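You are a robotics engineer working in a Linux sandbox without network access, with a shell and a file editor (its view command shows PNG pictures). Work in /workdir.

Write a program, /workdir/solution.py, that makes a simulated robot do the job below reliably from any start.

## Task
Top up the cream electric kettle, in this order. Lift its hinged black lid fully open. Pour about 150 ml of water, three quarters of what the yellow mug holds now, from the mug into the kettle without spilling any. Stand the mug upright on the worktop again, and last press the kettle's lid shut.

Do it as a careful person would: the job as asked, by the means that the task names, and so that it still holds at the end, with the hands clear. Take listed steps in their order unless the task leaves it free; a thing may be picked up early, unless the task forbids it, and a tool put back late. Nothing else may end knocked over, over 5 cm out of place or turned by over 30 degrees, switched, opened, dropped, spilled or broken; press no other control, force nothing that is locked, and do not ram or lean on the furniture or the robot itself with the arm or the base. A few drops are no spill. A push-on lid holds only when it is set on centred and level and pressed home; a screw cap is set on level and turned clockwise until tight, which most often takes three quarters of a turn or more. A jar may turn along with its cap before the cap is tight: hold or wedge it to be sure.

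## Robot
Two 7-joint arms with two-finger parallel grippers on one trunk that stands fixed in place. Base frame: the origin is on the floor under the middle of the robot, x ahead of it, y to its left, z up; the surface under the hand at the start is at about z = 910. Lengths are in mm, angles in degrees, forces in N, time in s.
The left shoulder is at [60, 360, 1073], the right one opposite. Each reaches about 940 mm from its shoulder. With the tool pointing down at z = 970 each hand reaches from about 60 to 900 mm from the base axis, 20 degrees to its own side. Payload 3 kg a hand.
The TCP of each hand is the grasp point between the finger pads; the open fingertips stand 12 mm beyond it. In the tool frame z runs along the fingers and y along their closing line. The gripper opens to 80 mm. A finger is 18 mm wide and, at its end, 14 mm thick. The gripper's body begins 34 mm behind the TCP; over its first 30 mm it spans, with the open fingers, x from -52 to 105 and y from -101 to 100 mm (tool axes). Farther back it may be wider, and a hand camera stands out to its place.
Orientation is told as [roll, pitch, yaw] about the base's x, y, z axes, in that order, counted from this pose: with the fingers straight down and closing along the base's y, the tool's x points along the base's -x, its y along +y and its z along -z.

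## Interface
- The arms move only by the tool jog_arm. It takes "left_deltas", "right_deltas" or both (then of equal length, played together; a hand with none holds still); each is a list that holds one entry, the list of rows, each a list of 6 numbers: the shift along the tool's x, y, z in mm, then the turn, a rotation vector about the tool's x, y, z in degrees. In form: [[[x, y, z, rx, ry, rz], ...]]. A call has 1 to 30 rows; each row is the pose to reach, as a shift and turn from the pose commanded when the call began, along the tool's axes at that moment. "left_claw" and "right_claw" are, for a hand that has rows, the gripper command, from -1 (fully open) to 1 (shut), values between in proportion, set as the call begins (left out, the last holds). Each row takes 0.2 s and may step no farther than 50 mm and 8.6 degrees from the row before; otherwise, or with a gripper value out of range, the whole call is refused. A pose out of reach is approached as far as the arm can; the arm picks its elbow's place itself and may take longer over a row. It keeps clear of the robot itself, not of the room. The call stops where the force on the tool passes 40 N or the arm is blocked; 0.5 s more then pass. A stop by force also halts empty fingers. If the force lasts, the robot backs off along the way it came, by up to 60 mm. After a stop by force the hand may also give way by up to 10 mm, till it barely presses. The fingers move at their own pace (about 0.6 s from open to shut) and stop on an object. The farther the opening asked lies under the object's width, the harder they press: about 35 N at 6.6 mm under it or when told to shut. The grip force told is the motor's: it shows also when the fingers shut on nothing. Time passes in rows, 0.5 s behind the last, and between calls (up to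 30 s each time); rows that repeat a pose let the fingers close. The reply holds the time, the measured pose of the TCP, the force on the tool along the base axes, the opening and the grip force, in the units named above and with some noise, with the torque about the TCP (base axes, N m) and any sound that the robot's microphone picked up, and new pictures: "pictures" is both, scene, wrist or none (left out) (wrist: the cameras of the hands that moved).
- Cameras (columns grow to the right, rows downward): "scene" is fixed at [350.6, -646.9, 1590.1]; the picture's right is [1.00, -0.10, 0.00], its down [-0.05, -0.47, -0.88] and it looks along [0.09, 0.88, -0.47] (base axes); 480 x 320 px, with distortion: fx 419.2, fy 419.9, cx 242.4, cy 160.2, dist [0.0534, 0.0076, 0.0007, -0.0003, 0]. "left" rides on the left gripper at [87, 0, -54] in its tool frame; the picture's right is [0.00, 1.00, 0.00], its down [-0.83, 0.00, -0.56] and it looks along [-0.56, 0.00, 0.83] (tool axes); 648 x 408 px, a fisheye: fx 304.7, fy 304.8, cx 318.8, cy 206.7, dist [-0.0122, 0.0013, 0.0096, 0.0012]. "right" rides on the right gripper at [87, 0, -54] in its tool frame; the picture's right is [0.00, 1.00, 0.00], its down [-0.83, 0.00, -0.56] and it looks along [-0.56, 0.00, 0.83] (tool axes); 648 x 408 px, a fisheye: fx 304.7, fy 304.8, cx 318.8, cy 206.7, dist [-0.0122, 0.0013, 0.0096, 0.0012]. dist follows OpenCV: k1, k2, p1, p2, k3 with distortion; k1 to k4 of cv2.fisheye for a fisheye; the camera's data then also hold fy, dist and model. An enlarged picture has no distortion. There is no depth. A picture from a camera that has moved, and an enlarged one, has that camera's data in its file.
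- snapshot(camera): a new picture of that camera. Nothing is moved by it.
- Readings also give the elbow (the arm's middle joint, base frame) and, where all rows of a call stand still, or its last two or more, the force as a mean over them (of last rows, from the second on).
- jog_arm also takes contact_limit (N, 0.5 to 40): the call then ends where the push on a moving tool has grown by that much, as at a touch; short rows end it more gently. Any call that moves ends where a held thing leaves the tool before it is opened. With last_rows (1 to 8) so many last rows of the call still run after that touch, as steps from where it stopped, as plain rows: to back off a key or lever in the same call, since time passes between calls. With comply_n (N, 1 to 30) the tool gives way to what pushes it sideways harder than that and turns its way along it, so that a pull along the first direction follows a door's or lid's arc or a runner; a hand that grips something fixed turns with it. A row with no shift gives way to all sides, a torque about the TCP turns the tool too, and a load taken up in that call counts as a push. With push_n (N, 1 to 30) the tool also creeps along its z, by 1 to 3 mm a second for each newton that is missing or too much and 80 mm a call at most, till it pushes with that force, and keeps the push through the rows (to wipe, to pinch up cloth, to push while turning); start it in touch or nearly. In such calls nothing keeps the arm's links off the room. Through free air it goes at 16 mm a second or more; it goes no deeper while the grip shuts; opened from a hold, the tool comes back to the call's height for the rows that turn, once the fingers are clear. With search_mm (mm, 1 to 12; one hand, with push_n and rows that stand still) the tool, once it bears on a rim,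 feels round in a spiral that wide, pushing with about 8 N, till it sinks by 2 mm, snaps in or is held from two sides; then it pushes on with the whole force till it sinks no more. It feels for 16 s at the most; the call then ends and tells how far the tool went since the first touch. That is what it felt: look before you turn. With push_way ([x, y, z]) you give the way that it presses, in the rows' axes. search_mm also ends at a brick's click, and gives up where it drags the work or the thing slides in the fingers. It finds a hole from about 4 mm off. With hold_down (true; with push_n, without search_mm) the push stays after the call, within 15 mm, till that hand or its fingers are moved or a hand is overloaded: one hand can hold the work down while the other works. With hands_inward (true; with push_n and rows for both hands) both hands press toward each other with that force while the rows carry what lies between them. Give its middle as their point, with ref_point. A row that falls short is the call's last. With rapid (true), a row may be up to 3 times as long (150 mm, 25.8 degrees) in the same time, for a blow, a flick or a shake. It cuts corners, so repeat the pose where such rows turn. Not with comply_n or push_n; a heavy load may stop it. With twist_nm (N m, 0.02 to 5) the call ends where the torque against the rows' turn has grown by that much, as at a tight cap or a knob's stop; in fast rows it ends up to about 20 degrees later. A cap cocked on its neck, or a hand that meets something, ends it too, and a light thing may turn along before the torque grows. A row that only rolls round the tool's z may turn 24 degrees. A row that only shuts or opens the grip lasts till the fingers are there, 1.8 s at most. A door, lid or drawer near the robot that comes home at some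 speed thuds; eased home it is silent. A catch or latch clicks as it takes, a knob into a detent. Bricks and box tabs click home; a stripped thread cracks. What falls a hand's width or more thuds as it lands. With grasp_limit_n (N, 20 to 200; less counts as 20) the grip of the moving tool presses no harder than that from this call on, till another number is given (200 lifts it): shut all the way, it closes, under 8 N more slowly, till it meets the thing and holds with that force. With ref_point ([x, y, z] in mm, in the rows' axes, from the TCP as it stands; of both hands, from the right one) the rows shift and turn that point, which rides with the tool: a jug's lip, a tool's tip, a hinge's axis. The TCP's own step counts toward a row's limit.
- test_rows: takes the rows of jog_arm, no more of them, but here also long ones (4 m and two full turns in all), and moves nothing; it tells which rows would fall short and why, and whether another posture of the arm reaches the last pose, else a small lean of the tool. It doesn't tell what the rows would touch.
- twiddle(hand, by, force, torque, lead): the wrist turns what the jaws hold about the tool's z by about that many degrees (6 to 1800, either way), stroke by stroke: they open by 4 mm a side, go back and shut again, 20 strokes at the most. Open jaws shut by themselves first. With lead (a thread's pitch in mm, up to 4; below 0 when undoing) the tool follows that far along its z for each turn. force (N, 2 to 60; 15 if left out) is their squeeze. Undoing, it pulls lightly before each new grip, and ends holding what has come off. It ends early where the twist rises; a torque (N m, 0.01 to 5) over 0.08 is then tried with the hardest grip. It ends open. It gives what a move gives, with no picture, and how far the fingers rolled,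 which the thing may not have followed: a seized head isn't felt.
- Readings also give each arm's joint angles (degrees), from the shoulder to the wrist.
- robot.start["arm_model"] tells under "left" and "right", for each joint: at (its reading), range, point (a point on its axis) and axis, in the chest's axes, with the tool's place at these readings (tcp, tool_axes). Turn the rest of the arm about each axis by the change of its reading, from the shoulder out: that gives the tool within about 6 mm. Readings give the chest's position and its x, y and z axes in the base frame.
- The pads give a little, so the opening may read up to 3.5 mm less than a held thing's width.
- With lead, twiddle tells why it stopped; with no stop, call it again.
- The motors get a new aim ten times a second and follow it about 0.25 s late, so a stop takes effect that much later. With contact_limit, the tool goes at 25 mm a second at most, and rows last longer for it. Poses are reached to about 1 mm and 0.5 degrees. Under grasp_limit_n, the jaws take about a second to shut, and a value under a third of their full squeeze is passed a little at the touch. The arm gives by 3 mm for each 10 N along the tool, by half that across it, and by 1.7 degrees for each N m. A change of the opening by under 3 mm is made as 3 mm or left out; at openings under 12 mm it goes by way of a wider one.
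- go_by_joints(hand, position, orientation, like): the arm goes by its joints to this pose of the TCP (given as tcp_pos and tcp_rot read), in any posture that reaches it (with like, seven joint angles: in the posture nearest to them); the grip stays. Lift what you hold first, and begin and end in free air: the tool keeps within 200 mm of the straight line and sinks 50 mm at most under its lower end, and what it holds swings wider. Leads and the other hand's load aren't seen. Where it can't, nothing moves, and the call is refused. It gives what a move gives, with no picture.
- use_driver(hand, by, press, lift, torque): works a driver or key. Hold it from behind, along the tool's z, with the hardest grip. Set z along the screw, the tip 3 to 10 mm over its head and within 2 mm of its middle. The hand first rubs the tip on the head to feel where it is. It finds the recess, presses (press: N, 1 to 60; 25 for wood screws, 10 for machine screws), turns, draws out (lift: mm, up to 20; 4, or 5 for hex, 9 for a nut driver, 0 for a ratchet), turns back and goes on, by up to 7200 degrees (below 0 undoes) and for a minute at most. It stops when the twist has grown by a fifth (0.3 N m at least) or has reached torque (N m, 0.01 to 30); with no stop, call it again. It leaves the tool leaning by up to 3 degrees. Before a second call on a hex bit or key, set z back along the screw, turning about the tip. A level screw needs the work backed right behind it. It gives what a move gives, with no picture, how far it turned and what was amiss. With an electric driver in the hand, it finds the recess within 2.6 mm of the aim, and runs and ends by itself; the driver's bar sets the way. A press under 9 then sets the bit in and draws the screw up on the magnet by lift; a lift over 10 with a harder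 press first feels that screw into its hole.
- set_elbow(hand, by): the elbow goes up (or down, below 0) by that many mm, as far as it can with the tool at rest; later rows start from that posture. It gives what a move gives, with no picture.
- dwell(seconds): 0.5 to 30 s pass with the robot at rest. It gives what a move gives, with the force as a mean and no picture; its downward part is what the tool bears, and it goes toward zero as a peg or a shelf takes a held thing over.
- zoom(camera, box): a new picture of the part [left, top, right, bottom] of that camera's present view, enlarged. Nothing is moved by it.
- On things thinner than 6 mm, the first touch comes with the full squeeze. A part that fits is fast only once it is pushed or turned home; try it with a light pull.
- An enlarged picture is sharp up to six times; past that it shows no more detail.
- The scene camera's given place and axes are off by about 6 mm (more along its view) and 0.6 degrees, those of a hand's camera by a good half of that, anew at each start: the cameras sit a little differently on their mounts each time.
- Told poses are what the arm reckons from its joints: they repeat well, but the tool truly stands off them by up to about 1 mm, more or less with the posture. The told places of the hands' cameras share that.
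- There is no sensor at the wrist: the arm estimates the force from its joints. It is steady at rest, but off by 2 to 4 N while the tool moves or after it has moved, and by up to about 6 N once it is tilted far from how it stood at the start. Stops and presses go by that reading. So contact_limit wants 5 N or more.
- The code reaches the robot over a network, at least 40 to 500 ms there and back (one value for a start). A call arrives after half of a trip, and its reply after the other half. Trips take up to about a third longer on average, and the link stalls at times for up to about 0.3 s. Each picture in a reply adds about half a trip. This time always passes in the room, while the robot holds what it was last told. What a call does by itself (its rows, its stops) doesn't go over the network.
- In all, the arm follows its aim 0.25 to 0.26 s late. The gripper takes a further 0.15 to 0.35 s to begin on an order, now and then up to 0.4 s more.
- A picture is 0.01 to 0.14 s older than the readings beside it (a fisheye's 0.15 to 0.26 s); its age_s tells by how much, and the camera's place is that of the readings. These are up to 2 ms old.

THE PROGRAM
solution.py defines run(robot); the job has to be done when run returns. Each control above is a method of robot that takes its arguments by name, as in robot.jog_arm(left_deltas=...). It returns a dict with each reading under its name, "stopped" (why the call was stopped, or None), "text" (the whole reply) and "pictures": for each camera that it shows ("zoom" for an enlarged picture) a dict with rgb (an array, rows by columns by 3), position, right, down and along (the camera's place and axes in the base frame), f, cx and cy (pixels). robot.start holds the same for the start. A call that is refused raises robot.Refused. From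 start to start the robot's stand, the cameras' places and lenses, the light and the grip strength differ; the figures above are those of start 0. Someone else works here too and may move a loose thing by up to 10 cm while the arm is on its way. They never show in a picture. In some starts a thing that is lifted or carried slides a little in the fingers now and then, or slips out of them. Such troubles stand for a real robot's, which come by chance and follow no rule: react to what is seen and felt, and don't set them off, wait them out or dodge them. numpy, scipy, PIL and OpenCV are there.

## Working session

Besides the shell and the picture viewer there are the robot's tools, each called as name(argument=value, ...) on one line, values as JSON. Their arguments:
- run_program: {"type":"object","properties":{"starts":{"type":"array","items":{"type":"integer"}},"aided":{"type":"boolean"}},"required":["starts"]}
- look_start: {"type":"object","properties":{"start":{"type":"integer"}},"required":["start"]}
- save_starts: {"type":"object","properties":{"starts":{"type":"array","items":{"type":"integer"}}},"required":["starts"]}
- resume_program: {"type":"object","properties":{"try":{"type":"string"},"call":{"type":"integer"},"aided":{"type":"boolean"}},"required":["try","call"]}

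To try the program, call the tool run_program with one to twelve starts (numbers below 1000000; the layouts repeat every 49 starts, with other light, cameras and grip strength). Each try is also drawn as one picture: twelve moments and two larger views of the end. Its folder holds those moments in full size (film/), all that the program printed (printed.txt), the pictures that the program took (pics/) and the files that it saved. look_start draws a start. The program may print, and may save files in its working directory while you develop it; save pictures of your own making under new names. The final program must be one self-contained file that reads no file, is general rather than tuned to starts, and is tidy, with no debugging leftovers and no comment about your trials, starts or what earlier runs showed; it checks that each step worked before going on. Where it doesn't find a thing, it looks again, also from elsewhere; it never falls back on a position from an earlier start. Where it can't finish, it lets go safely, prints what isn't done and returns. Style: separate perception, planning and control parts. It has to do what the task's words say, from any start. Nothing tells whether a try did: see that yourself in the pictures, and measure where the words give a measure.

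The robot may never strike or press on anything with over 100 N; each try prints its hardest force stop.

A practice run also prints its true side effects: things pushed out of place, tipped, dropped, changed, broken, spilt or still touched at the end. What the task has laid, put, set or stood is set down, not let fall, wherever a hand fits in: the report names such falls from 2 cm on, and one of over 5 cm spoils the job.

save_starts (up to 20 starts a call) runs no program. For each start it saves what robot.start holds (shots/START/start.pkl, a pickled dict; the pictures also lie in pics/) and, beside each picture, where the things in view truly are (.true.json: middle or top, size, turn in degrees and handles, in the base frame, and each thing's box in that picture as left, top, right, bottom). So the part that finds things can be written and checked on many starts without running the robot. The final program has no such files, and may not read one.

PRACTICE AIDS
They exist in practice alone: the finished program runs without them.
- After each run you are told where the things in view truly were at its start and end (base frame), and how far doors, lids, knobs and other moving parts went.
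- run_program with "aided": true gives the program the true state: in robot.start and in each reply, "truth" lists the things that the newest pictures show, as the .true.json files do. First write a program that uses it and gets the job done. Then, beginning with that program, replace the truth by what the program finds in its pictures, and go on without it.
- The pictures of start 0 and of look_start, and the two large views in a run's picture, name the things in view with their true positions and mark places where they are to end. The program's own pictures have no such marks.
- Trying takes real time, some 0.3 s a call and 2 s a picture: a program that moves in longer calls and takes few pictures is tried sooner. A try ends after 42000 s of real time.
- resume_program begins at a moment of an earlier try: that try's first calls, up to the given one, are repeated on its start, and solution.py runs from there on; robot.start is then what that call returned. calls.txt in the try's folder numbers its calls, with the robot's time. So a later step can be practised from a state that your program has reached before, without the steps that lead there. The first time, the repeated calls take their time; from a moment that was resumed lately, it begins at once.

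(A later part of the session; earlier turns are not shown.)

run_program(starts=[32,33,34,35,36,37,38,39,40,41,42,43])

```text
start 32: the program ran to its end; ended at 182 s after 78 calls; force stops 0; side effects: none; picture: runs/020_start32/film.png
truly, at the start (base frame, mm): kettle lid middle [669.0, -85.0, 1125.0], turned to -0.0 degrees (shut 0.0, open 82.0); mug middle [449.0, 64.0, 956.0], turned -60.0 degrees; kettle middle [670.0, -57.0, 1024.0], turned 90.0 degrees; cooker side unit worktop top [638.0, -1200.0, 910.0], turned -90.0 degrees
truly, at the end (base frame, mm): kettle lid middle [670.0, -85.0, 1125.0], turned to -0.0 degrees (shut 0.0, open 82.0); mug middle [455.0, 62.0, 956.0], turned -55.0 degrees; kettle middle [670.0, -57.0, 1024.0], turned 91.0 degrees; cooker side unit worktop top [638.0, -1200.0, 910.0], turned -90.0 degrees; kettle base middle [670.0, -88.0, 921.0], turned 90.0 degrees; teaspoon middle [420.0, -110.0, 917.0], turned 80.0 degrees; kettle switch middle [766.0, -32.0, 948.0], turned to 0.0 degrees (shut 0.0, open 14.0); kettle base socket switch middle [941.0, 30.0, 1163.0], turned to 10.0 degrees (shut -10.0, open 10.0); toaster lever middle [651.0, -450.0, 1036.0], slid to -0.0 (shut 0.0, open 76.0); kettle base plug middle [944.0, 30.0, 1100.0], turned -90.0 degrees
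truly, parts that move: kettle lid turns from 0 (shut) to 82 (open) degrees: -0 at the start, -0 to 82 on the way, -0 at the end; kettle switch turns from 0 (shut) to 14 (open) degrees: 0 at the start, 0 to 0 on the way, 0 at the end; kettle base socket switch turns from -10 (shut) to 10 (open) degrees: 10 at the start, 10 to 10 on the way, 10 at the end; toaster lever slides from 0 (shut) to 76 (open) mm: -0 at the start, -0 to -0 on the way, -0 at the end; toaster socket switch turns from -10 (shut) to 10 (open) degrees: 10 at the start, 10 to 10 on the way, 10 at the end; toaster cancel button slides from 0 (shut) to 2 (open) mm: -0 at the start, -0 to -0 on the way, -0 at the end; cooker oven dial turns from 0 (shut) to 260 (open) degrees: 0 at the start, 0 to 0 on the way, 0 at the end; cooker front right knob turns from 180 (shut) to 0 (open) degrees: 180 at the start, 180 to 180 on the way, 180 at the end
Done: about 150 ml of the mug's 200 ml poured, and the lid latched.

start 33: the program ran to its end; ended at 215 s after 83 calls; force stops 1, the hardest at 40 N; side effects: none; picture: runs/020_start33/film.png
truly, at the start (base frame, mm): kettle lid middle [719.0, -85.0, 1125.0], turned to -0.0 degrees (shut 0.0, open 82.0); mug middle [499.0, 64.0, 956.0], turned -60.0 degrees; kettle middle [720.0, -57.0, 1024.0], turned 90.0 degrees; cooker side unit worktop top [688.0, -1200.0, 910.0], turned -90.0 degrees; cooker hood high fan button middle [536.0, 305.0, 1683.0], slid to -0.0 (shut 0.0, open 2.0); cooker hood low fan button middle [536.0, 340.0, 1683.0], slid to -0.0 (shut 0.0, open 2.0); cooker hood light button middle [536.0, 390.0, 1683.0], slid to -0.0 (shut 0.0, open 2.0)
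truly, at the end (base frame, mm): kettle lid middle [720.0, -91.0, 1125.0], turned to -0.0 degrees (shut 0.0, open 82.0); mug middle [501.0, 63.0, 956.0], turned -60.0 degrees; kettle middle [721.0, -63.0, 1024.0], turned 90.0 degrees; kettle base middle [720.0, -90.0, 921.0], turned 90.0 degrees; teaspoon middle [470.0, -110.0, 917.0], turned 80.0 degrees; kettle switch middle [817.0, -39.0, 948.0], turned to 0.0 degrees (shut 0.0, open 14.0); kettle base socket switch middle [991.0, 30.0, 1163.0], turned to 10.0 degrees (shut -10.0, open 10.0); toaster lever middle [701.0, -450.0, 1036.0], slid to -0.0 (shut 0.0, open 76.0); kettle base plug middle [994.0, 30.0, 1100.0], turned -90.0 degrees
truly, parts that move: kettle lid turns from 0 (shut) to 82 (open) degrees: -0 at the start, -0 to 82 on the way, -0 at the end; cooker hood high fan button slides from 0 (shut) to 2 (open) mm: -0 at the start, -0 to -0 on the way, -0 at the end; cooker hood low fan button slides from 0 (shut) to 2 (open) mm: -0 at the start, -0 to -0 on the way, -0 at the end; cooker hood light button slides from 0 (shut) to 2 (open) mm: -0 at the start, -0 to -0 on the way, -0 at the end; kettle switch turns from 0 (shut) to 14 (open) degrees: 0 at the start, 0 to 0 on the way, 0 at the end; kettle base socket switch turns from -10 (shut) to 10 (open) degrees: 10 at the start, 10 to 10 on the way, 10 at the end; toaster lever slides from 0 (shut) to 76 (open) mm: -0 at the start, -0 to -0 on the way, -0 at the end; toaster socket switch turns from -10 (shut) to 10 (open) degrees: 10 at the start, 10 to 10 on the way, 10 at the end
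Done: about 148 ml of the mug's 200 ml poured, and the lid latched.

start 34: the program ran to its end; ended at 142 s after 64 calls; force stops 0; side effects: none; picture: runs/020_start34/film.png
truly, at the start (base frame, mm): kettle lid middle [619.0, -85.0, 1125.0], turned to -0.0 degrees (shut 0.0, open 82.0); mug middle [399.0, 64.0, 956.0], turned -60.0 degrees; kettle middle [620.0, -57.0, 1024.0], turned 90.0 degrees; cooker side unit worktop top [588.0, -1200.0, 910.0], turned -90.0 degrees
truly, at the end (base frame, mm): kettle lid middle [622.0, -85.0, 1125.0], turned to -0.0 degrees (shut 0.0, open 82.0); mug middle [400.0, 63.0, 956.0], turned -60.0 degrees; kettle middle [621.0, -57.0, 1024.0], turned 92.0 degrees; kettle base middle [620.0, -88.0, 921.0], turned 90.0 degrees; teaspoon middle [370.0, -110.0, 917.0], turned 80.0 degrees; kettle switch middle [717.0, -30.0, 948.0], turned to 0.0 degrees (shut 0.0, open 14.0); kettle base socket switch middle [891.0, 30.0, 1163.0], turned to 10.0 degrees (shut -10.0, open 10.0); toaster lever middle [601.0, -450.0, 1036.0], slid to -0.0 (shut 0.0, open 76.0); kettle base plug middle [894.0, 30.0, 1100.0], turned -90.0 degrees; saucepan lid middle [458.0, 633.0, 1035.0], turned -60.0 degrees
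truly, parts that move: kettle lid turns from 0 (shut) to 82 (open) degrees: -0 at the start, -0 to 81.8 on the way, -0 at the end; toaster lever slides from 0 (shut) to 76 (open) mm: -0 at the start, -0 to -0 on the way, -0 at the end; kettle switch turns from 0 (shut) to 14 (open) degrees: 0 at the start, 0 to 0 on the way, 0 at the end; kettle base socket switch turns from -10 (shut) to 10 (open) degrees: 10 at the start, 10 to 10 on the way, 10 at the end; toaster socket switch turns from -10 (shut) to 10 (open) degrees: 10 at the start, 10 to 10 on the way, 10 at the end; toaster cancel button slides from 0 (shut) to 2 (open) mm: -0 at the start, -0 to -0 on the way, -0 at the end; cooker oven dial turns from 0 (shut) to 260 (open) degrees: 0 at the start, 0 to 0 on the way, 0 at the end; cooker front right knob turns from 180 (shut) to 0 (open) degrees: 180 at the start, 180 to 180 on the way, 180 at the end
Done: about 149 ml of the mug's 200 ml poured, and the lid latched.

start 35: the program ran to its end; ended at 144 s after 65 calls; force stops 0; side effects: none; picture: runs/020_start35/film.png
truly, at the start (base frame, mm): kettle lid middle [669.0, -135.0, 1125.0], turned to -0.0 degrees (shut 0.0, open 82.0); mug middle [449.0, 14.0, 956.0], turned -60.0 degrees; kettle middle [670.0, -107.0, 1024.0], turned 90.0 degrees; cooker side unit worktop top [638.0, -1250.0, 910.0], turned -90.0 degrees; cooker hood high fan button middle [486.0, 255.0, 1683.0], slid to -0.0 (shut 0.0, open 2.0); cooker hood low fan button middle [486.0, 290.0, 1683.0], slid to -0.0 (shut 0.0, open 2.0); toaster lever middle [651.0, -500.0, 1036.0], slid to -0.0 (shut 0.0, open 76.0); cooker hood light button middle [486.0, 340.0, 1683.0], slid to -0.0 (shut 0.0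, open 2.0); toaster middle [682.0, -500.0, 1005.0], turned -90.0 degrees
truly, at the end (base frame, mm): kettle lid middle [670.0, -132.0, 1125.0], turned to -0.0 degrees (shut 0.0, open 82.0); mug middle [452.0, 12.0, 956.0], turned -61.0 degrees; kettle middle [671.0, -104.0, 1024.0], turned 90.0 degrees; kettle base middle [670.0, -138.0, 921.0], turned 90.0 degrees; teaspoon middle [420.0, -160.0, 917.0], turned 80.0 degrees; kettle switch middle [767.0, -80.0, 948.0], turned to 0.0 degrees (shut 0.0, open 14.0); kettle base socket switch middle [941.0, -20.0, 1163.0], turned to 10.0 degrees (shut -10.0, open 10.0); cooker hood light button middle [486.0, 340.0, 1683.0], slid to -0.0 (shut 0.0, open 2.0); kettle base plug middle [944.0, -20.0, 1100.0], turned -90.0 degrees; toaster lever middle [651.0, -500.0, 1036.0], slid to -0.0 (shut 0.0, open 76.0); cooker hood low fan button middle [486.0, 290.0, 1683.0], slid to -0.0 (shut 0.0, open 2.0); saucepan lid middle [508.0, 583.0, 1035.0], turned -60.0 degrees; cooker hood high fan button middle [486.0, 255.0, 1683.0], slid to -0.0 (shut 0.0, open 2.0)
truly, parts that move: kettle lid turns from 0 (shut) to 82 (open) degrees: -0 at the start, -0 to 81.9 on the way, -0 at the end; cooker hood high fan button slides from 0 (shut) to 2 (open) mm: -0 at the start, -0 to -0 on the way, -0 at the end; cooker hood low fan button slides from 0 (shut) to 2 (open) mm: -0 at the start, -0 to -0 on the way, -0 at the end; toaster lever slides from 0 (shut) to 76 (open) mm: -0 at the start, -0 to -0 on the way, -0 at the end; cooker hood light button slides from 0 (shut) to 2 (open) mm: -0 at the start, -0 to -0 on the way, -0 at the end; kettle switch turns from 0 (shut) to 14 (open) degrees: 0 at the start, 0 to 0 on the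 way, 0 at the end; kettle base socket switch turns from -10 (shut) to 10 (open) degrees: 10 at the start, 10 to 10 on the way, 10 at the end; toaster socket switch turns from -10 (shut) to 10 (open) degrees: 10 at the start, 10 to 10 on the way, 10 at the end
Done: about 151 ml of the mug's 200 ml poured, and the lid latched.

start 36: the program ran to its end; ended at 146 s after 65 calls; force stops 0; side effects: none; picture: runs/020_start36/film.png
truly, at the start (base frame, mm): kettle lid middle [669.0, -85.0, 1125.0], turned to -0.0 degrees (shut 0.0, open 82.0); mug middle [449.0, 64.0, 956.0], turned -60.0 degrees; kettle middle [670.0, -57.0, 1024.0], turned 90.0 degrees; cooker side unit worktop top [638.0, -1200.0, 910.0], turned -90.0 degrees
truly, at the end (base frame, mm): kettle lid middle [670.0, -86.0, 1125.0], turned to -0.0 degrees (shut 0.0, open 82.0); mug middle [452.0, 63.0, 956.0], turned -60.0 degrees; kettle middle [670.0, -58.0, 1024.0], turned 91.0 degrees; cooker side unit worktop top [638.0, -1200.0, 910.0], turned -90.0 degrees; kettle base middle [670.0, -88.0, 921.0], turned 90.0 degrees; teaspoon middle [420.0, -110.0, 917.0], turned 80.0 degrees; kettle switch middle [767.0, -32.0, 948.0], turned to 0.0 degrees (shut 0.0, open 14.0); kettle base socket switch middle [941.0, 30.0, 1163.0], turned to 10.0 degrees (shut -10.0, open 10.0); kettle base plug middle [944.0, 30.0, 1100.0], turned -90.0 degrees; toaster lever middle [651.0, -450.0, 1036.0], slid to -0.0 (shut 0.0, open 76.0)
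truly, parts that move: kettle lid turns from 0 (shut) to 82 (open) degrees: -0 at the start, -0 to 81.8 on the way, -0 at the end; kettle switch turns from 0 (shut) to 14 (open) degrees: 0 at the start, 0 to 0 on the way, 0 at the end; kettle base socket switch turns from -10 (shut) to 10 (open) degrees: 10 at the start, 10 to 10 on the way, 10 at the end; toaster lever slides from 0 (shut) to 76 (open) mm: -0 at the start, -0 to -0 on the way, -0 at the end; toaster socket switch turns from -10 (shut) to 10 (open) degrees: 10 at the start, 10 to 10 on the way, 10 at the end; toaster cancel button slides from 0 (shut) to 2 (open) mm: -0 at the start, -0 to -0 on the way, -0 at the end; cooker oven dial turns from 0 (shut) to 260 (open) degrees: 0 at the start, 0 to 0 on the way, 0 at the end; cooker front right knob turns from 180 (shut) to 0 (open) degrees: 180 at the start, 180 to 180 on the way, 180 at the end
Done: about 150 ml of the mug's 200 ml poured, and the lid latched.

start 37: the program ran to its end; ended at 160 s after 65 calls; force stops 0; side effects: none; picture: runs/020_start37/film.png
truly, at the start (base frame, mm): kettle lid middle [619.0, -85.0, 1125.0], turned to -0.0 degrees (shut 0.0, open 82.0); mug middle [399.0, 64.0, 956.0], turned -60.0 degrees; kettle middle [620.0, -57.0, 1024.0], turned 90.0 degrees
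truly, at the end (base frame, mm): kettle lid middle [620.0, -84.0, 1125.0], turned to -0.0 degrees (shut 0.0, open 82.0); mug middle [403.0, 66.0, 956.0], turned -56.0 degrees; kettle middle [621.0, -56.0, 1024.0], turned 90.0 degrees; kettle base middle [620.0, -88.0, 921.0], turned 90.0 degrees; teaspoon middle [370.0, -110.0, 917.0], turned 80.0 degrees; kettle switch middle [717.0, -31.0, 948.0], turned to 0.0 degrees (shut 0.0, open 14.0); kettle base socket switch middle [891.0, 30.0, 1163.0], turned to 10.0 degrees (shut -10.0, open 10.0); kettle base plug middle [894.0, 30.0, 1100.0], turned -90.0 degrees; toaster lever middle [601.0, -450.0, 1036.0], slid to -0.0 (shut 0.0, open 76.0); saucepan lid middle [458.0, 633.0, 1035.0], turned -60.0 degrees
truly, parts that move: kettle lid turns from 0 (shut) to 82 (open) degrees: -0 at the start, -0 to 81.9 on the way, -0 at the end; toaster lever slides from 0 (shut) to 76 (open) mm: -0 at the start, -0 to -0 on the way, -0 at the end; kettle switch turns from 0 (shut) to 14 (open) degrees: 0 at the start, 0 to 0 on the way, 0 at the end; kettle base socket switch turns from -10 (shut) to 10 (open) degrees: 10 at the start, 10 to 10 on the way, 10 at the end; toaster socket switch turns from -10 (shut) to 10 (open) degrees: 10 at the start, 10 to 10 on the way, 10 at the end; toaster cancel button slides from 0 (shut) to 2 (open) mm: -0 at the start, -0 to -0 on the way, -0 at the end; cooker oven dial turns from 0 (shut) to 260 (open) degrees: 0 at the start, 0 to 0 on the way, 0 at the end; cooker front right knob turns from 180 (shut) to 0 (open) degrees: 180 at the start, 180 to 180 on the way, 180 at the end
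Done: about 148 ml of the mug's 200 ml poured, and the lid latched.

start 38: the program ran to its end; ended at 145 s after 64 calls; force stops 0; side effects: none; picture: runs/020_start38/film.png
truly, at the start (base frame, mm): kettle lid middle [669.0, -135.0, 1125.0], turned to -0.0 degrees (shut 0.0, open 82.0); mug middle [449.0, 14.0, 956.0], turned -60.0 degrees; kettle middle [670.0, -107.0, 1024.0], turned 90.0 degrees; cooker side unit worktop top [638.0, -1250.0, 910.0], turned -90.0 degrees; cooker hood high fan button middle [486.0, 255.0, 1683.0], slid to -0.0 (shut 0.0, open 2.0); cooker hood low fan button middle [486.0, 290.0, 1683.0], slid to -0.0 (shut 0.0, open 2.0)
truly, at the end (base frame, mm): kettle lid middle [670.0, -134.0, 1125.0], turned to -0.0 degrees (shut 0.0, open 82.0); mug middle [452.0, 14.0, 956.0], turned -61.0 degrees; kettle middle [670.0, -106.0, 1024.0], turned 90.0 degrees; cooker side unit worktop top [638.0, -1250.0, 910.0], turned -90.0 degrees; kettle base middle [670.0, -138.0, 921.0], turned 90.0 degrees; teaspoon middle [420.0, -160.0, 917.0], turned 80.0 degrees; kettle switch middle [767.0, -81.0, 948.0], turned to 0.0 degrees (shut 0.0, open 14.0); kettle base socket switch middle [941.0, -20.0, 1163.0], turned to 10.0 degrees (shut -10.0, open 10.0); kettle base plug middle [944.0, -20.0, 1100.0], turned -90.0 degrees; toaster lever middle [651.0, -500.0, 1036.0], slid to -0.0 (shut 0.0, open 76.0); cooker hood low fan button middle [486.0, 290.0, 1683.0], slid to -0.0 (shut 0.0, open 2.0); saucepan lid middle [508.0, 583.0, 1035.0], turned -60.0 degrees; cooker hood high fan button middle [486.0, 255.0, 1683.0], slid to -0.0 (shut 0.0, open 2.0)
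truly, parts that move: kettle lid turns from 0 (shut) to 82 (open) degrees: -0 at the start, -0 to 81.8 on the way, -0 at the end; cooker hood high fan button slides from 0 (shut) to 2 (open) mm: -0 at the start, -0 to -0 on the way, -0 at the end; cooker hood low fan button slides from 0 (shut) to 2 (open) mm: -0 at the start, -0 to -0 on the way, -0 at the end; kettle switch turns from 0 (shut) to 14 (open) degrees: 0 at the start, 0 to 0 on the way, 0 at the end; kettle base socket switch turns from -10 (shut) to 10 (open) degrees: 10 at the start, 10 to 10 on the way, 10 at the end; toaster lever slides from 0 (shut) to 76 (open) mm: -0 at the start, -0 to -0 on the way, -0 at the end; toaster socket switch turns from -10 (shut) to 10 (open) degrees: 10 at the start, 10 to 10 on the way, 10 at the end; toaster cancel button slides from 0 (shut) to 2 (open) mm: -0 at the start, -0 to -0 on the way, -0 at the end
Done: about 149 ml of the mug's 200 ml poured, and the lid latched.

start 39: the program ran to its end; ended at 149 s after 65 calls; force stops 0; side effects: none; picture: runs/020_start39/film.png
truly, at the start (base frame, mm): kettle lid middle [669.0, -85.0, 1125.0], turned to -0.0 degrees (shut 0.0, open 82.0); mug middle [449.0, 64.0, 956.0], turned -60.0 degrees; kettle middle [670.0, -57.0, 1024.0], turned 90.0 degrees; cooker side unit worktop top [638.0, -1200.0, 910.0], turned -90.0 degrees
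truly, at the end (base frame, mm): kettle lid middle [669.0, -84.0, 1125.0], turned to -0.0 degrees (shut 0.0, open 82.0); mug middle [452.0, 61.0, 956.0], turned -61.0 degrees; kettle middle [669.0, -56.0, 1024.0], turned 91.0 degrees; kettle base middle [670.0, -88.0, 921.0], turned 90.0 degrees; teaspoon middle [420.0, -110.0, 917.0], turned 80.0 degrees; kettle switch middle [766.0, -31.0, 948.0], turned to 0.0 degrees (shut 0.0, open 14.0); kettle base socket switch middle [941.0, 30.0, 1163.0], turned to 10.0 degrees (shut -10.0, open 10.0); kettle base plug middle [944.0, 30.0, 1100.0], turned -90.0 degrees; toaster lever middle [651.0, -450.0, 1036.0], slid to -0.0 (shut 0.0, open 76.0)
truly, parts that move: kettle lid turns from 0 (shut) to 82 (open) degrees: -0 at the start, -0 to 82 on the way, -0 at the end; kettle switch turns from 0 (shut) to 14 (open) degrees: 0 at the start, 0 to 0 on the way, 0 at the end; kettle base socket switch turns from -10 (shut) to 10 (open) degrees: 10 at the start, 10 to 10 on the way, 10 at the end; toaster lever slides from 0 (shut) to 76 (open) mm: -0 at the start, -0 to -0 on the way, -0 at the end; toaster socket switch turns from -10 (shut) to 10 (open) degrees: 10 at the start, 10 to 10 on the way, 10 at the end; toaster cancel button slides from 0 (shut) to 2 (open) mm: -0 at the start, -0 to -0 on the way, -0 at the end; cooker oven dial turns from 0 (shut) to 260 (open) degrees: 0 at the start, 0 to 0 on the way, 0 at the end; cooker front right knob turns from 180 (shut) to 0 (open) degrees: 180 at the start, 180 to 180 on the way, 180 at the end
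Done: about 151 ml of the mug's 200 ml poured, and the lid latched.

start 40: the program ran to its end; ended at 177 s after 65 calls; force stops 0; side effects: none; picture: runs/020_start40/film.png
truly, at the start (base frame, mm): kettle lid middle [669.0, -135.0, 1125.0], turned to -0.0 degrees (shut 0.0, open 82.0); mug middle [449.0, 14.0, 956.0], turned -60.0 degrees; kettle middle [670.0, -107.0, 1024.0], turned 90.0 degrees; cooker side unit worktop top [638.0, -1250.0, 910.0], turned -90.0 degrees
truly, at the end (base frame, mm): kettle lid middle [670.0, -134.0, 1125.0], turned to -0.0 degrees (shut 0.0, open 82.0); mug middle [451.0, 14.0, 956.0], turned -58.0 degrees; kettle middle [671.0, -106.0, 1024.0], turned 91.0 degrees; cooker side unit worktop top [638.0, -1250.0, 910.0], turned -90.0 degrees; kettle base middle [670.0, -138.0, 921.0], turned 90.0 degrees; teaspoon middle [420.0, -160.0, 917.0], turned 80.0 degrees; kettle switch middle [767.0, -80.0, 948.0], turned to 0.0 degrees (shut 0.0, open 14.0); kettle base socket switch middle [941.0, -20.0, 1163.0], turned to 10.0 degrees (shut -10.0, open 10.0); kettle base plug middle [944.0, -20.0, 1100.0], turned -90.0 degrees; toaster lever middle [651.0, -500.0, 1036.0], slid to -0.0 (shut 0.0, open 76.0); saucepan lid middle [508.0, 583.0, 1035.0], turned -60.0 degrees
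truly, parts that move: kettle lid turns from 0 (shut) to 82 (open) degrees: -0 at the start, -0 to 82 on the way, -0 at the end; kettle switch turns from 0 (shut) to 14 (open) degrees: 0 at the start, 0 to 0 on the way, 0 at the end; kettle base socket switch turns from -10 (shut) to 10 (open) degrees: 10 at the start, 10 to 10 on the way, 10 at the end; toaster lever slides from 0 (shut) to 76 (open) mm: -0 at the start, -0 to -0 on the way, -0 at the end; toaster socket switch turns from -10 (shut) to 10 (open) degrees: 10 at the start, 10 to 10 on the way, 10 at the end; toaster cancel button slides from 0 (shut) to 2 (open) mm: -0 at the start, -0 to -0 on the way, -0 at the end; cooker oven dial turns from 0 (shut) to 260 (open) degrees: 0 at the start, 0 to 0 on the way, 0 at the end; cooker front right knob turns from 180 (shut) to 0 (open) degrees: 180 at the start, 180 to 180 on the way, 180 at the end
Done: about 147 ml of the mug's 200 ml poured, and the lid latched.

start 41: the program ran to its end; ended at 146 s after 65 calls; force stops 0; side effects: none; picture: runs/020_start41/film.png
truly, at the start (base frame, mm): kettle lid middle [669.0, -85.0, 1125.0], turned to -0.0 degrees (shut 0.0, open 82.0); mug middle [449.0, 64.0, 956.0], turned -60.0 degrees; kettle middle [670.0, -57.0, 1024.0], turned 90.0 degrees
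truly, at the end (base frame, mm): kettle lid middle [670.0, -85.0, 1125.0], turned to -0.0 degrees (shut 0.0, open 82.0); mug middle [452.0, 64.0, 956.0], turned -55.0 degrees; kettle middle [671.0, -57.0, 1024.0], turned 91.0 degrees; kettle base middle [670.0, -88.0, 921.0], turned 90.0 degrees; teaspoon middle [420.0, -110.0, 917.0], turned 80.0 degrees; kettle switch middle [767.0, -32.0, 948.0], turned to 0.0 degrees (shut 0.0, open 14.0); kettle base socket switch middle [941.0, 30.0, 1163.0], turned to 10.0 degrees (shut -10.0, open 10.0); kettle base plug middle [944.0, 30.0, 1100.0], turned -90.0 degrees; toaster lever middle [651.0, -450.0, 1036.0], slid to -0.0 (shut 0.0, open 76.0)
truly, parts that move: kettle lid turns from 0 (shut) to 82 (open) degrees: -0 at the start, -0 to 81.9 on the way, -0 at the end; kettle switch turns from 0 (shut) to 14 (open) degrees: 0 at the start, 0 to 0 on the way, 0 at the end; kettle base socket switch turns from -10 (shut) to 10 (open) degrees: 10 at the start, 10 to 10 on the way, 10 at the end; toaster lever slides from 0 (shut) to 76 (open) mm: -0 at the start, -0 to -0 on the way, -0 at the end; toaster socket switch turns from -10 (shut) to 10 (open) degrees: 10 at the start, 10 to 10 on the way, 10 at the end; toaster cancel button slides from 0 (shut) to 2 (open) mm: -0 at the start, -0 to -0 on the way, -0 at the end; cooker oven dial turns from 0 (shut) to 260 (open) degrees: 0 at the start, 0 to 0 on the way, 0 at the end; cooker front right knob turns from 180 (shut) to 0 (open) degrees: 180 at the start, 180 to 180 on the way, 180 at the end
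Done: about 149 ml of the mug's 200 ml poured, and the lid latched.

start 42: the program ran to its end; ended at 153 s after 64 calls; force stops 0; side effects: none; picture: runs/020_start42/film.png
truly, at the start (base frame, mm): kettle lid middle [669.0, -135.0, 1125.0], turned to -0.0 degrees (shut 0.0, open 82.0); mug middle [449.0, 14.0, 956.0], turned -60.0 degrees; kettle middle [670.0, -107.0, 1024.0], turned 90.0 degrees; cooker side unit worktop top [638.0, -1250.0, 910.0], turned -90.0 degrees
truly, at the end (base frame, mm): kettle lid middle [671.0, -134.0, 1125.0], turned to -0.0 degrees (shut 0.0, open 82.0); mug middle [451.0, 15.0, 956.0], turned -61.0 degrees; kettle middle [671.0, -106.0, 1024.0], turned 91.0 degrees; cooker side unit worktop top [638.0, -1250.0, 910.0], turned -90.0 degrees; kettle base middle [670.0, -138.0, 921.0], turned 90.0 degrees; teaspoon middle [420.0, -160.0, 917.0], turned 80.0 degrees; kettle switch middle [767.0, -81.0, 948.0], turned to 0.0 degrees (shut 0.0, open 14.0); kettle base socket switch middle [941.0, -20.0, 1163.0], turned to 10.0 degrees (shut -10.0, open 10.0); kettle base plug middle [944.0, -20.0, 1100.0], turned -90.0 degrees; toaster lever middle [651.0, -500.0, 1036.0], slid to -0.0 (shut 0.0, open 76.0); saucepan lid middle [508.0, 583.0, 1035.0], turned -60.0 degrees
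truly, parts that move: kettle lid turns from 0 (shut) to 82 (open) degrees: -0 at the start, -0 to 82 on the way, -0 at the end; kettle switch turns from 0 (shut) to 14 (open) degrees: 0 at the start, 0 to 0 on the way, 0 at the end; kettle base socket switch turns from -10 (shut) to 10 (open) degrees: 10 at the start, 10 to 10 on the way, 10 at the end; toaster lever slides from 0 (shut) to 76 (open) mm: -0 at the start, -0 to -0 on the way, -0 at the end; toaster socket switch turns from -10 (shut) to 10 (open) degrees: 10 at the start, 10 to 10 on the way, 10 at the end; cooker oven dial turns from 0 (shut) to 260 (open) degrees: 0 at the start, 0 to 0 on the way, 0 at the end; cooker front right knob turns from 180 (shut) to 0 (open) degrees: 180 at the start, 180 to 180 on the way, 180 at the end; cooker back right knob turns from 180 (shut) to 0 (open) degrees: 180 at the start, 180 to 180 on the way, 180 at the end
Done: about 147 ml of the mug's 200 ml poured, and the lid latched.

start 43: the program ran to its end; ended at 153 s after 64 calls; force stops 0; side effects: none; picture: runs/020_start43/film.png
truly, at the start (base frame, mm): kettle lid middle [669.0, -85.0, 1125.0], turned to -0.0 degrees (shut 0.0, open 82.0); mug middle [449.0, 64.0, 956.0], turned -60.0 degrees; kettle middle [670.0, -57.0, 1024.0], turned 90.0 degrees; cooker side unit worktop top [638.0, -1200.0, 910.0], turned -90.0 degrees
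truly, at the end (base frame, mm): kettle lid middle [670.0, -84.0, 1125.0], turned to -0.0 degrees (shut 0.0, open 82.0); mug middle [451.0, 64.0, 956.0], turned -61.0 degrees; kettle middle [671.0, -56.0, 1024.0], turned 91.0 degrees; cooker side unit worktop top [638.0, -1200.0, 910.0], turned -90.0 degrees; kettle base middle [670.0, -88.0, 921.0], turned 90.0 degrees; teaspoon middle [420.0, -110.0, 917.0], turned 80.0 degrees; kettle switch middle [767.0, -31.0, 948.0], turned to 0.0 degrees (shut 0.0, open 14.0); kettle base socket switch middle [941.0, 30.0, 1163.0], turned to 10.0 degrees (shut -10.0, open 10.0); kettle base plug middle [944.0, 30.0, 1100.0], turned -90.0 degrees; toaster lever middle [651.0, -450.0, 1036.0], slid to -0.0 (shut 0.0, open 76.0)
truly, parts that move: kettle lid turns from 0 (shut) to 82 (open) degrees: -0 at the start, -0 to 81.9 on the way, -0 at the end; kettle switch turns from 0 (shut) to 14 (open) degrees: 0 at the start, 0 to 0 on the way, 0 at the end; kettle base socket switch turns from -10 (shut) to 10 (open) degrees: 10 at the start, 10 to 10 on the way, 10 at the end; toaster lever slides from 0 (shut) to 76 (open) mm: -0 at the start, -0 to -0 on the way, -0 at the end; toaster socket switch turns from -10 (shut) to 10 (open) degrees: 10 at the start, 10 to 10 on the way, 10 at the end; toaster cancel button slides from 0 (shut) to 2 (open) mm: -0 at the start, -0 to -0 on the way, -0 at the end; cooker oven dial turns from 0 (shut) to 260 (open) degrees: 0 at the start, 0 to 0 on the way, 0 at the end; cooker front right knob turns from 180 (shut) to 0 (open) degrees: 180 at the start, 180 to 180 on the way, 180 at the end
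Done: about 151 ml of the mug's 200 ml poured, and the lid latched.
```

```bash
cd /workdir; md5sum solution.py; for n in 33 32 35; do echo "== $n"; awk '{printf "%s:%s%s ", $1, $2, ($4=="jog_arm"?"":"J")} NF>4{printf "[%s] ", substr($0, index($0,$5))}' runs/020_start$n/calls.txt; echo; ls runs/020_start$n/pics | grep png | tr '\n' ' '; echo; done
```

```text
d6f51c32ff7af9a2adb6fdcf2af81e81  solution.py
== 33
1:2.8 2:5.2 3:8.5 4:11.9 5:14.4 6:15.5 7:18.1 8:19.1 9:24.5J 10:26.6 11:28.6 12:30.6 13:34.9 14:37.2 15:41.1 16:43.0 17:44.4 18:49.0J 19:51.5 20:54.3 21:56.3 22:58.8 23:60.3 24:61.4 25:63.9 26:65.0 27:70.3J 28:72.5 29:74.5 30:76.4 31:80.9 32:83.2 33:87.1 34:89.0 35:91.2 36:95.9J 37:100.2 38:102.9 39:104.8 40:108.7 41:110.3 42:111.4 43:115.1 44:116.2 45:119.2 46:120.3 47:125.3 48:127.7 49:128.9 50:135.9 51:139.0 52:141.0J 53:142.7J 54:145.0 55:148.3 56:154.8 57:157.7 58:158.8 59:161.4 60:163.5J 61:165.2J 62:167.9 63:169.9 64:172.7 65:174.0 66:175.9 67:177.6 68:179.3 69:181.5 70:182.6 71:185.8 72:187.3 73:188.5 74:190.8 75:194.4 76:198.2 77:200.4 78:205.1 79:207.2 80:209.9 81:211.9 82:213.8 83:214.9 
000_left.png 000_right.png 000_scene.png 008_right.png 011_right.png 034_right.png 036_right.png 059_right.png 062_right.png 064_right.png 065_right.png 068_right.png 069_right.png 071_right.png 074_right.png 076_right.png 080_right.png 081_right.png 085_right.png 086_right.png 094_right.png 098_right.png 110_right.png 
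== 32
1:2.4 2:5.1 3:8.2 4:11.2 5:13.5 6:14.4 7:16.5 8:17.4 9:22.1J 10:23.9 11:25.6 12:27.2 13:31.3 14:33.4 15:37.0 16:38.7 17:40.1 18:44.1J 19:48.2 20:50.3 21:51.9 22:55.6 23:56.9 24:57.7 25:61.2 26:62.1 27:64.6 28:65.4 29:69.9 30:72.2 31:73.1 32:79.9 33:81.4 34:84.3 35:86.0 36:87.4 37:88.9 38:91.0 39:91.9 40:94.3 41:95.2 42:99.6 43:101.9 44:102.8 45:109.5 46:112.3 47:114.0J 48:115.4J 49:117.5 50:120.4 51:126.6 52:129.3 53:130.2 54:132.5 55:134.2J 56:135.7J 57:138.3 58:139.9 59:142.5 60:143.6 61:145.3 62:146.8 63:148.2 64:150.3 65:151.2 66:154.0 67:155.2 68:156.1 69:158.1 70:161.6 71:165.0 72:167.9 73:173.1 74:175.0 75:177.5 76:179.1 77:180.6 78:181.5 
000_left.png 000_right.png 000_scene.png 008_right.png 011_right.png 034_right.png 037_right.png 039_right.png 040_right.png 043_right.png 044_right.png 046_right.png 054_right.png 056_right.png 057_right.png 060_right.png 061_right.png 063_right.png 067_right.png 068_right.png 072_right.png 073_right.png 077_right.png 078_right.png 087_right.png 090_right.png 102_right.png 
== 35
1:2.3 2:5.3 3:8.3 4:11.2 5:13.4 6:14.2 7:16.1 8:16.8 9:21.2J 10:22.9 11:24.5 12:26.1 13:30.0 14:32.0 15:35.6 16:37.2 17:38.5 18:42.7J 19:46.6 20:48.6 21:50.1 22:53.7 23:55.0 24:55.8 25:59.2 26:59.9 27:62.3 28:63.1 29:67.4 30:69.6 31:70.3 32:76.9 33:79.5 34:81.3J 35:82.8J 36:84.8 37:87.7 38:93.7 39:96.3 40:97.0 41:99.2 42:101.0J 43:102.5J 44:104.9 45:106.5 46:108.8 47:109.8 48:111.3 49:112.7 50:114.0 51:115.8 52:116.5 53:119.2 54:120.3 55:121.1 56:122.9 57:126.3 58:129.8 59:131.8 60:136.2 61:137.8 62:139.8 63:141.3 64:142.8 65:143.6 
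000_left.png 000_right.png 000_scene.png 008_right.png 010_right.png 033_right.png 036_right.png 038_right.png 039_right.png 042_right.png 043_right.png 045_right.png 049_right.png 050_right.png 054_right.png 055_right.png 059_right.png 061_right.png 069_right.png 073_right.png 085_right.png 
```

View /workdir/runs/020_start33/film.png

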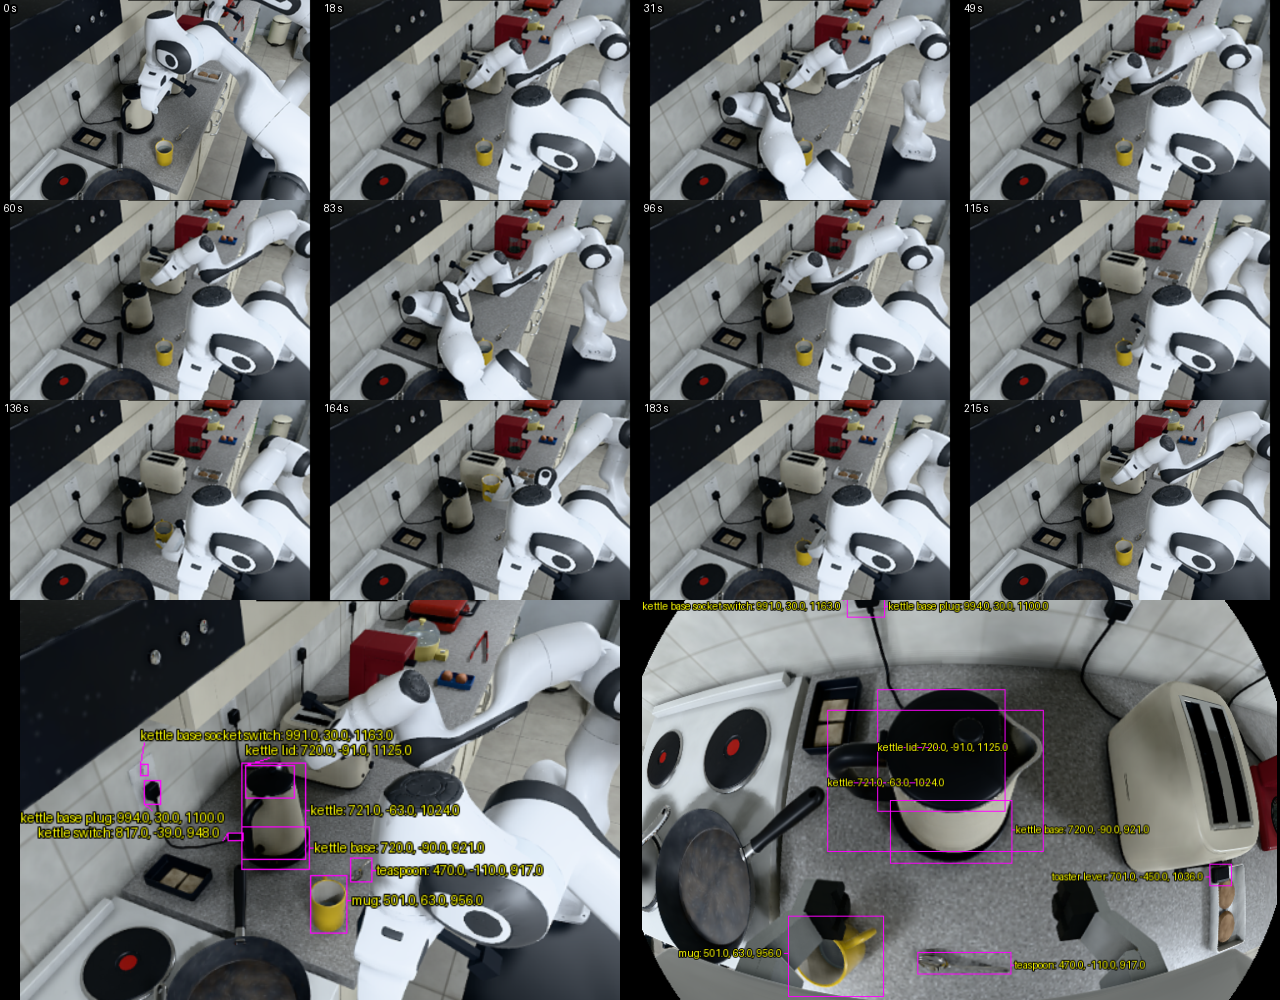

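```bash
cd /workdir; md5sum solution.py dev/candidate1.py; wc -l solution.py; ls runs | tail -30; cat runs/020_start33/printed.txt; cat runs/020_start33/calls.txt | head -50
```

```text
d6f51c32ff7af9a2adb6fdcf2af81e81  solution.py
d6f51c32ff7af9a2adb6fdcf2af81e81  dev/candidate1.py
1060 solution.py
015_start27
016_start27
018_start0
018_start1
018_start2
018_start3
018_start4
018_start5
018_start6
018_start7
018_start8
019_start1
019_start15
019_start16
019_start17
019_start18
019_start19
019_start5
020_start32
020_start33
020_start34
020_start35
020_start36
020_start37
020_start38
020_start39
020_start40
020_start41
020_start42
020_start43
Done: about 148 ml of the mug's 200 ml poured, and the lid latched.
1 2.8 s jog_arm
2 5.2 s jog_arm
3 8.5 s jog_arm
4 11.9 s jog_arm
5 14.4 s jog_arm
6 15.5 s jog_arm
7 18.1 s jog_arm
8 19.1 s jog_arm
9 24.5 s go_by_joints
10 26.6 s jog_arm
11 28.6 s jog_arm
12 30.6 s jog_arm
13 34.9 s jog_arm
14 37.2 s jog_arm
15 41.1 s jog_arm
16 43.0 s jog_arm
17 44.4 s jog_arm
18 49.0 s go_by_joints
19 51.5 s jog_arm
20 54.3 s jog_arm
21 56.3 s jog_arm
22 58.8 s jog_arm
23 60.3 s jog_arm
24 61.4 s jog_arm
25 63.9 s jog_arm
26 65.0 s jog_arm
27 70.3 s go_by_joints
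28 72.5 s jog_arm
29 74.5 s jog_arm
30 76.4 s jog_arm
31 80.9 s jog_arm
32 83.2 s jog_arm
33 87.1 s jog_arm
34 89.0 s jog_arm
35 91.2 s jog_arm
36 95.9 s go_by_joints
37 100.2 s jog_arm
38 102.9 s jog_arm
39 104.8 s jog_arm
40 108.7 s jog_arm
41 110.3 s jog_arm
42 111.4 s jog_arm
43 115.1 s jog_arm
44 116.2 s jog_arm
45 119.2 s jog_arm
46 120.3 s jog_arm
47 125.3 s jog_arm
48 127.7 s jog_arm
49 128.9 s jog_arm
50 135.9 s jog_arm
```

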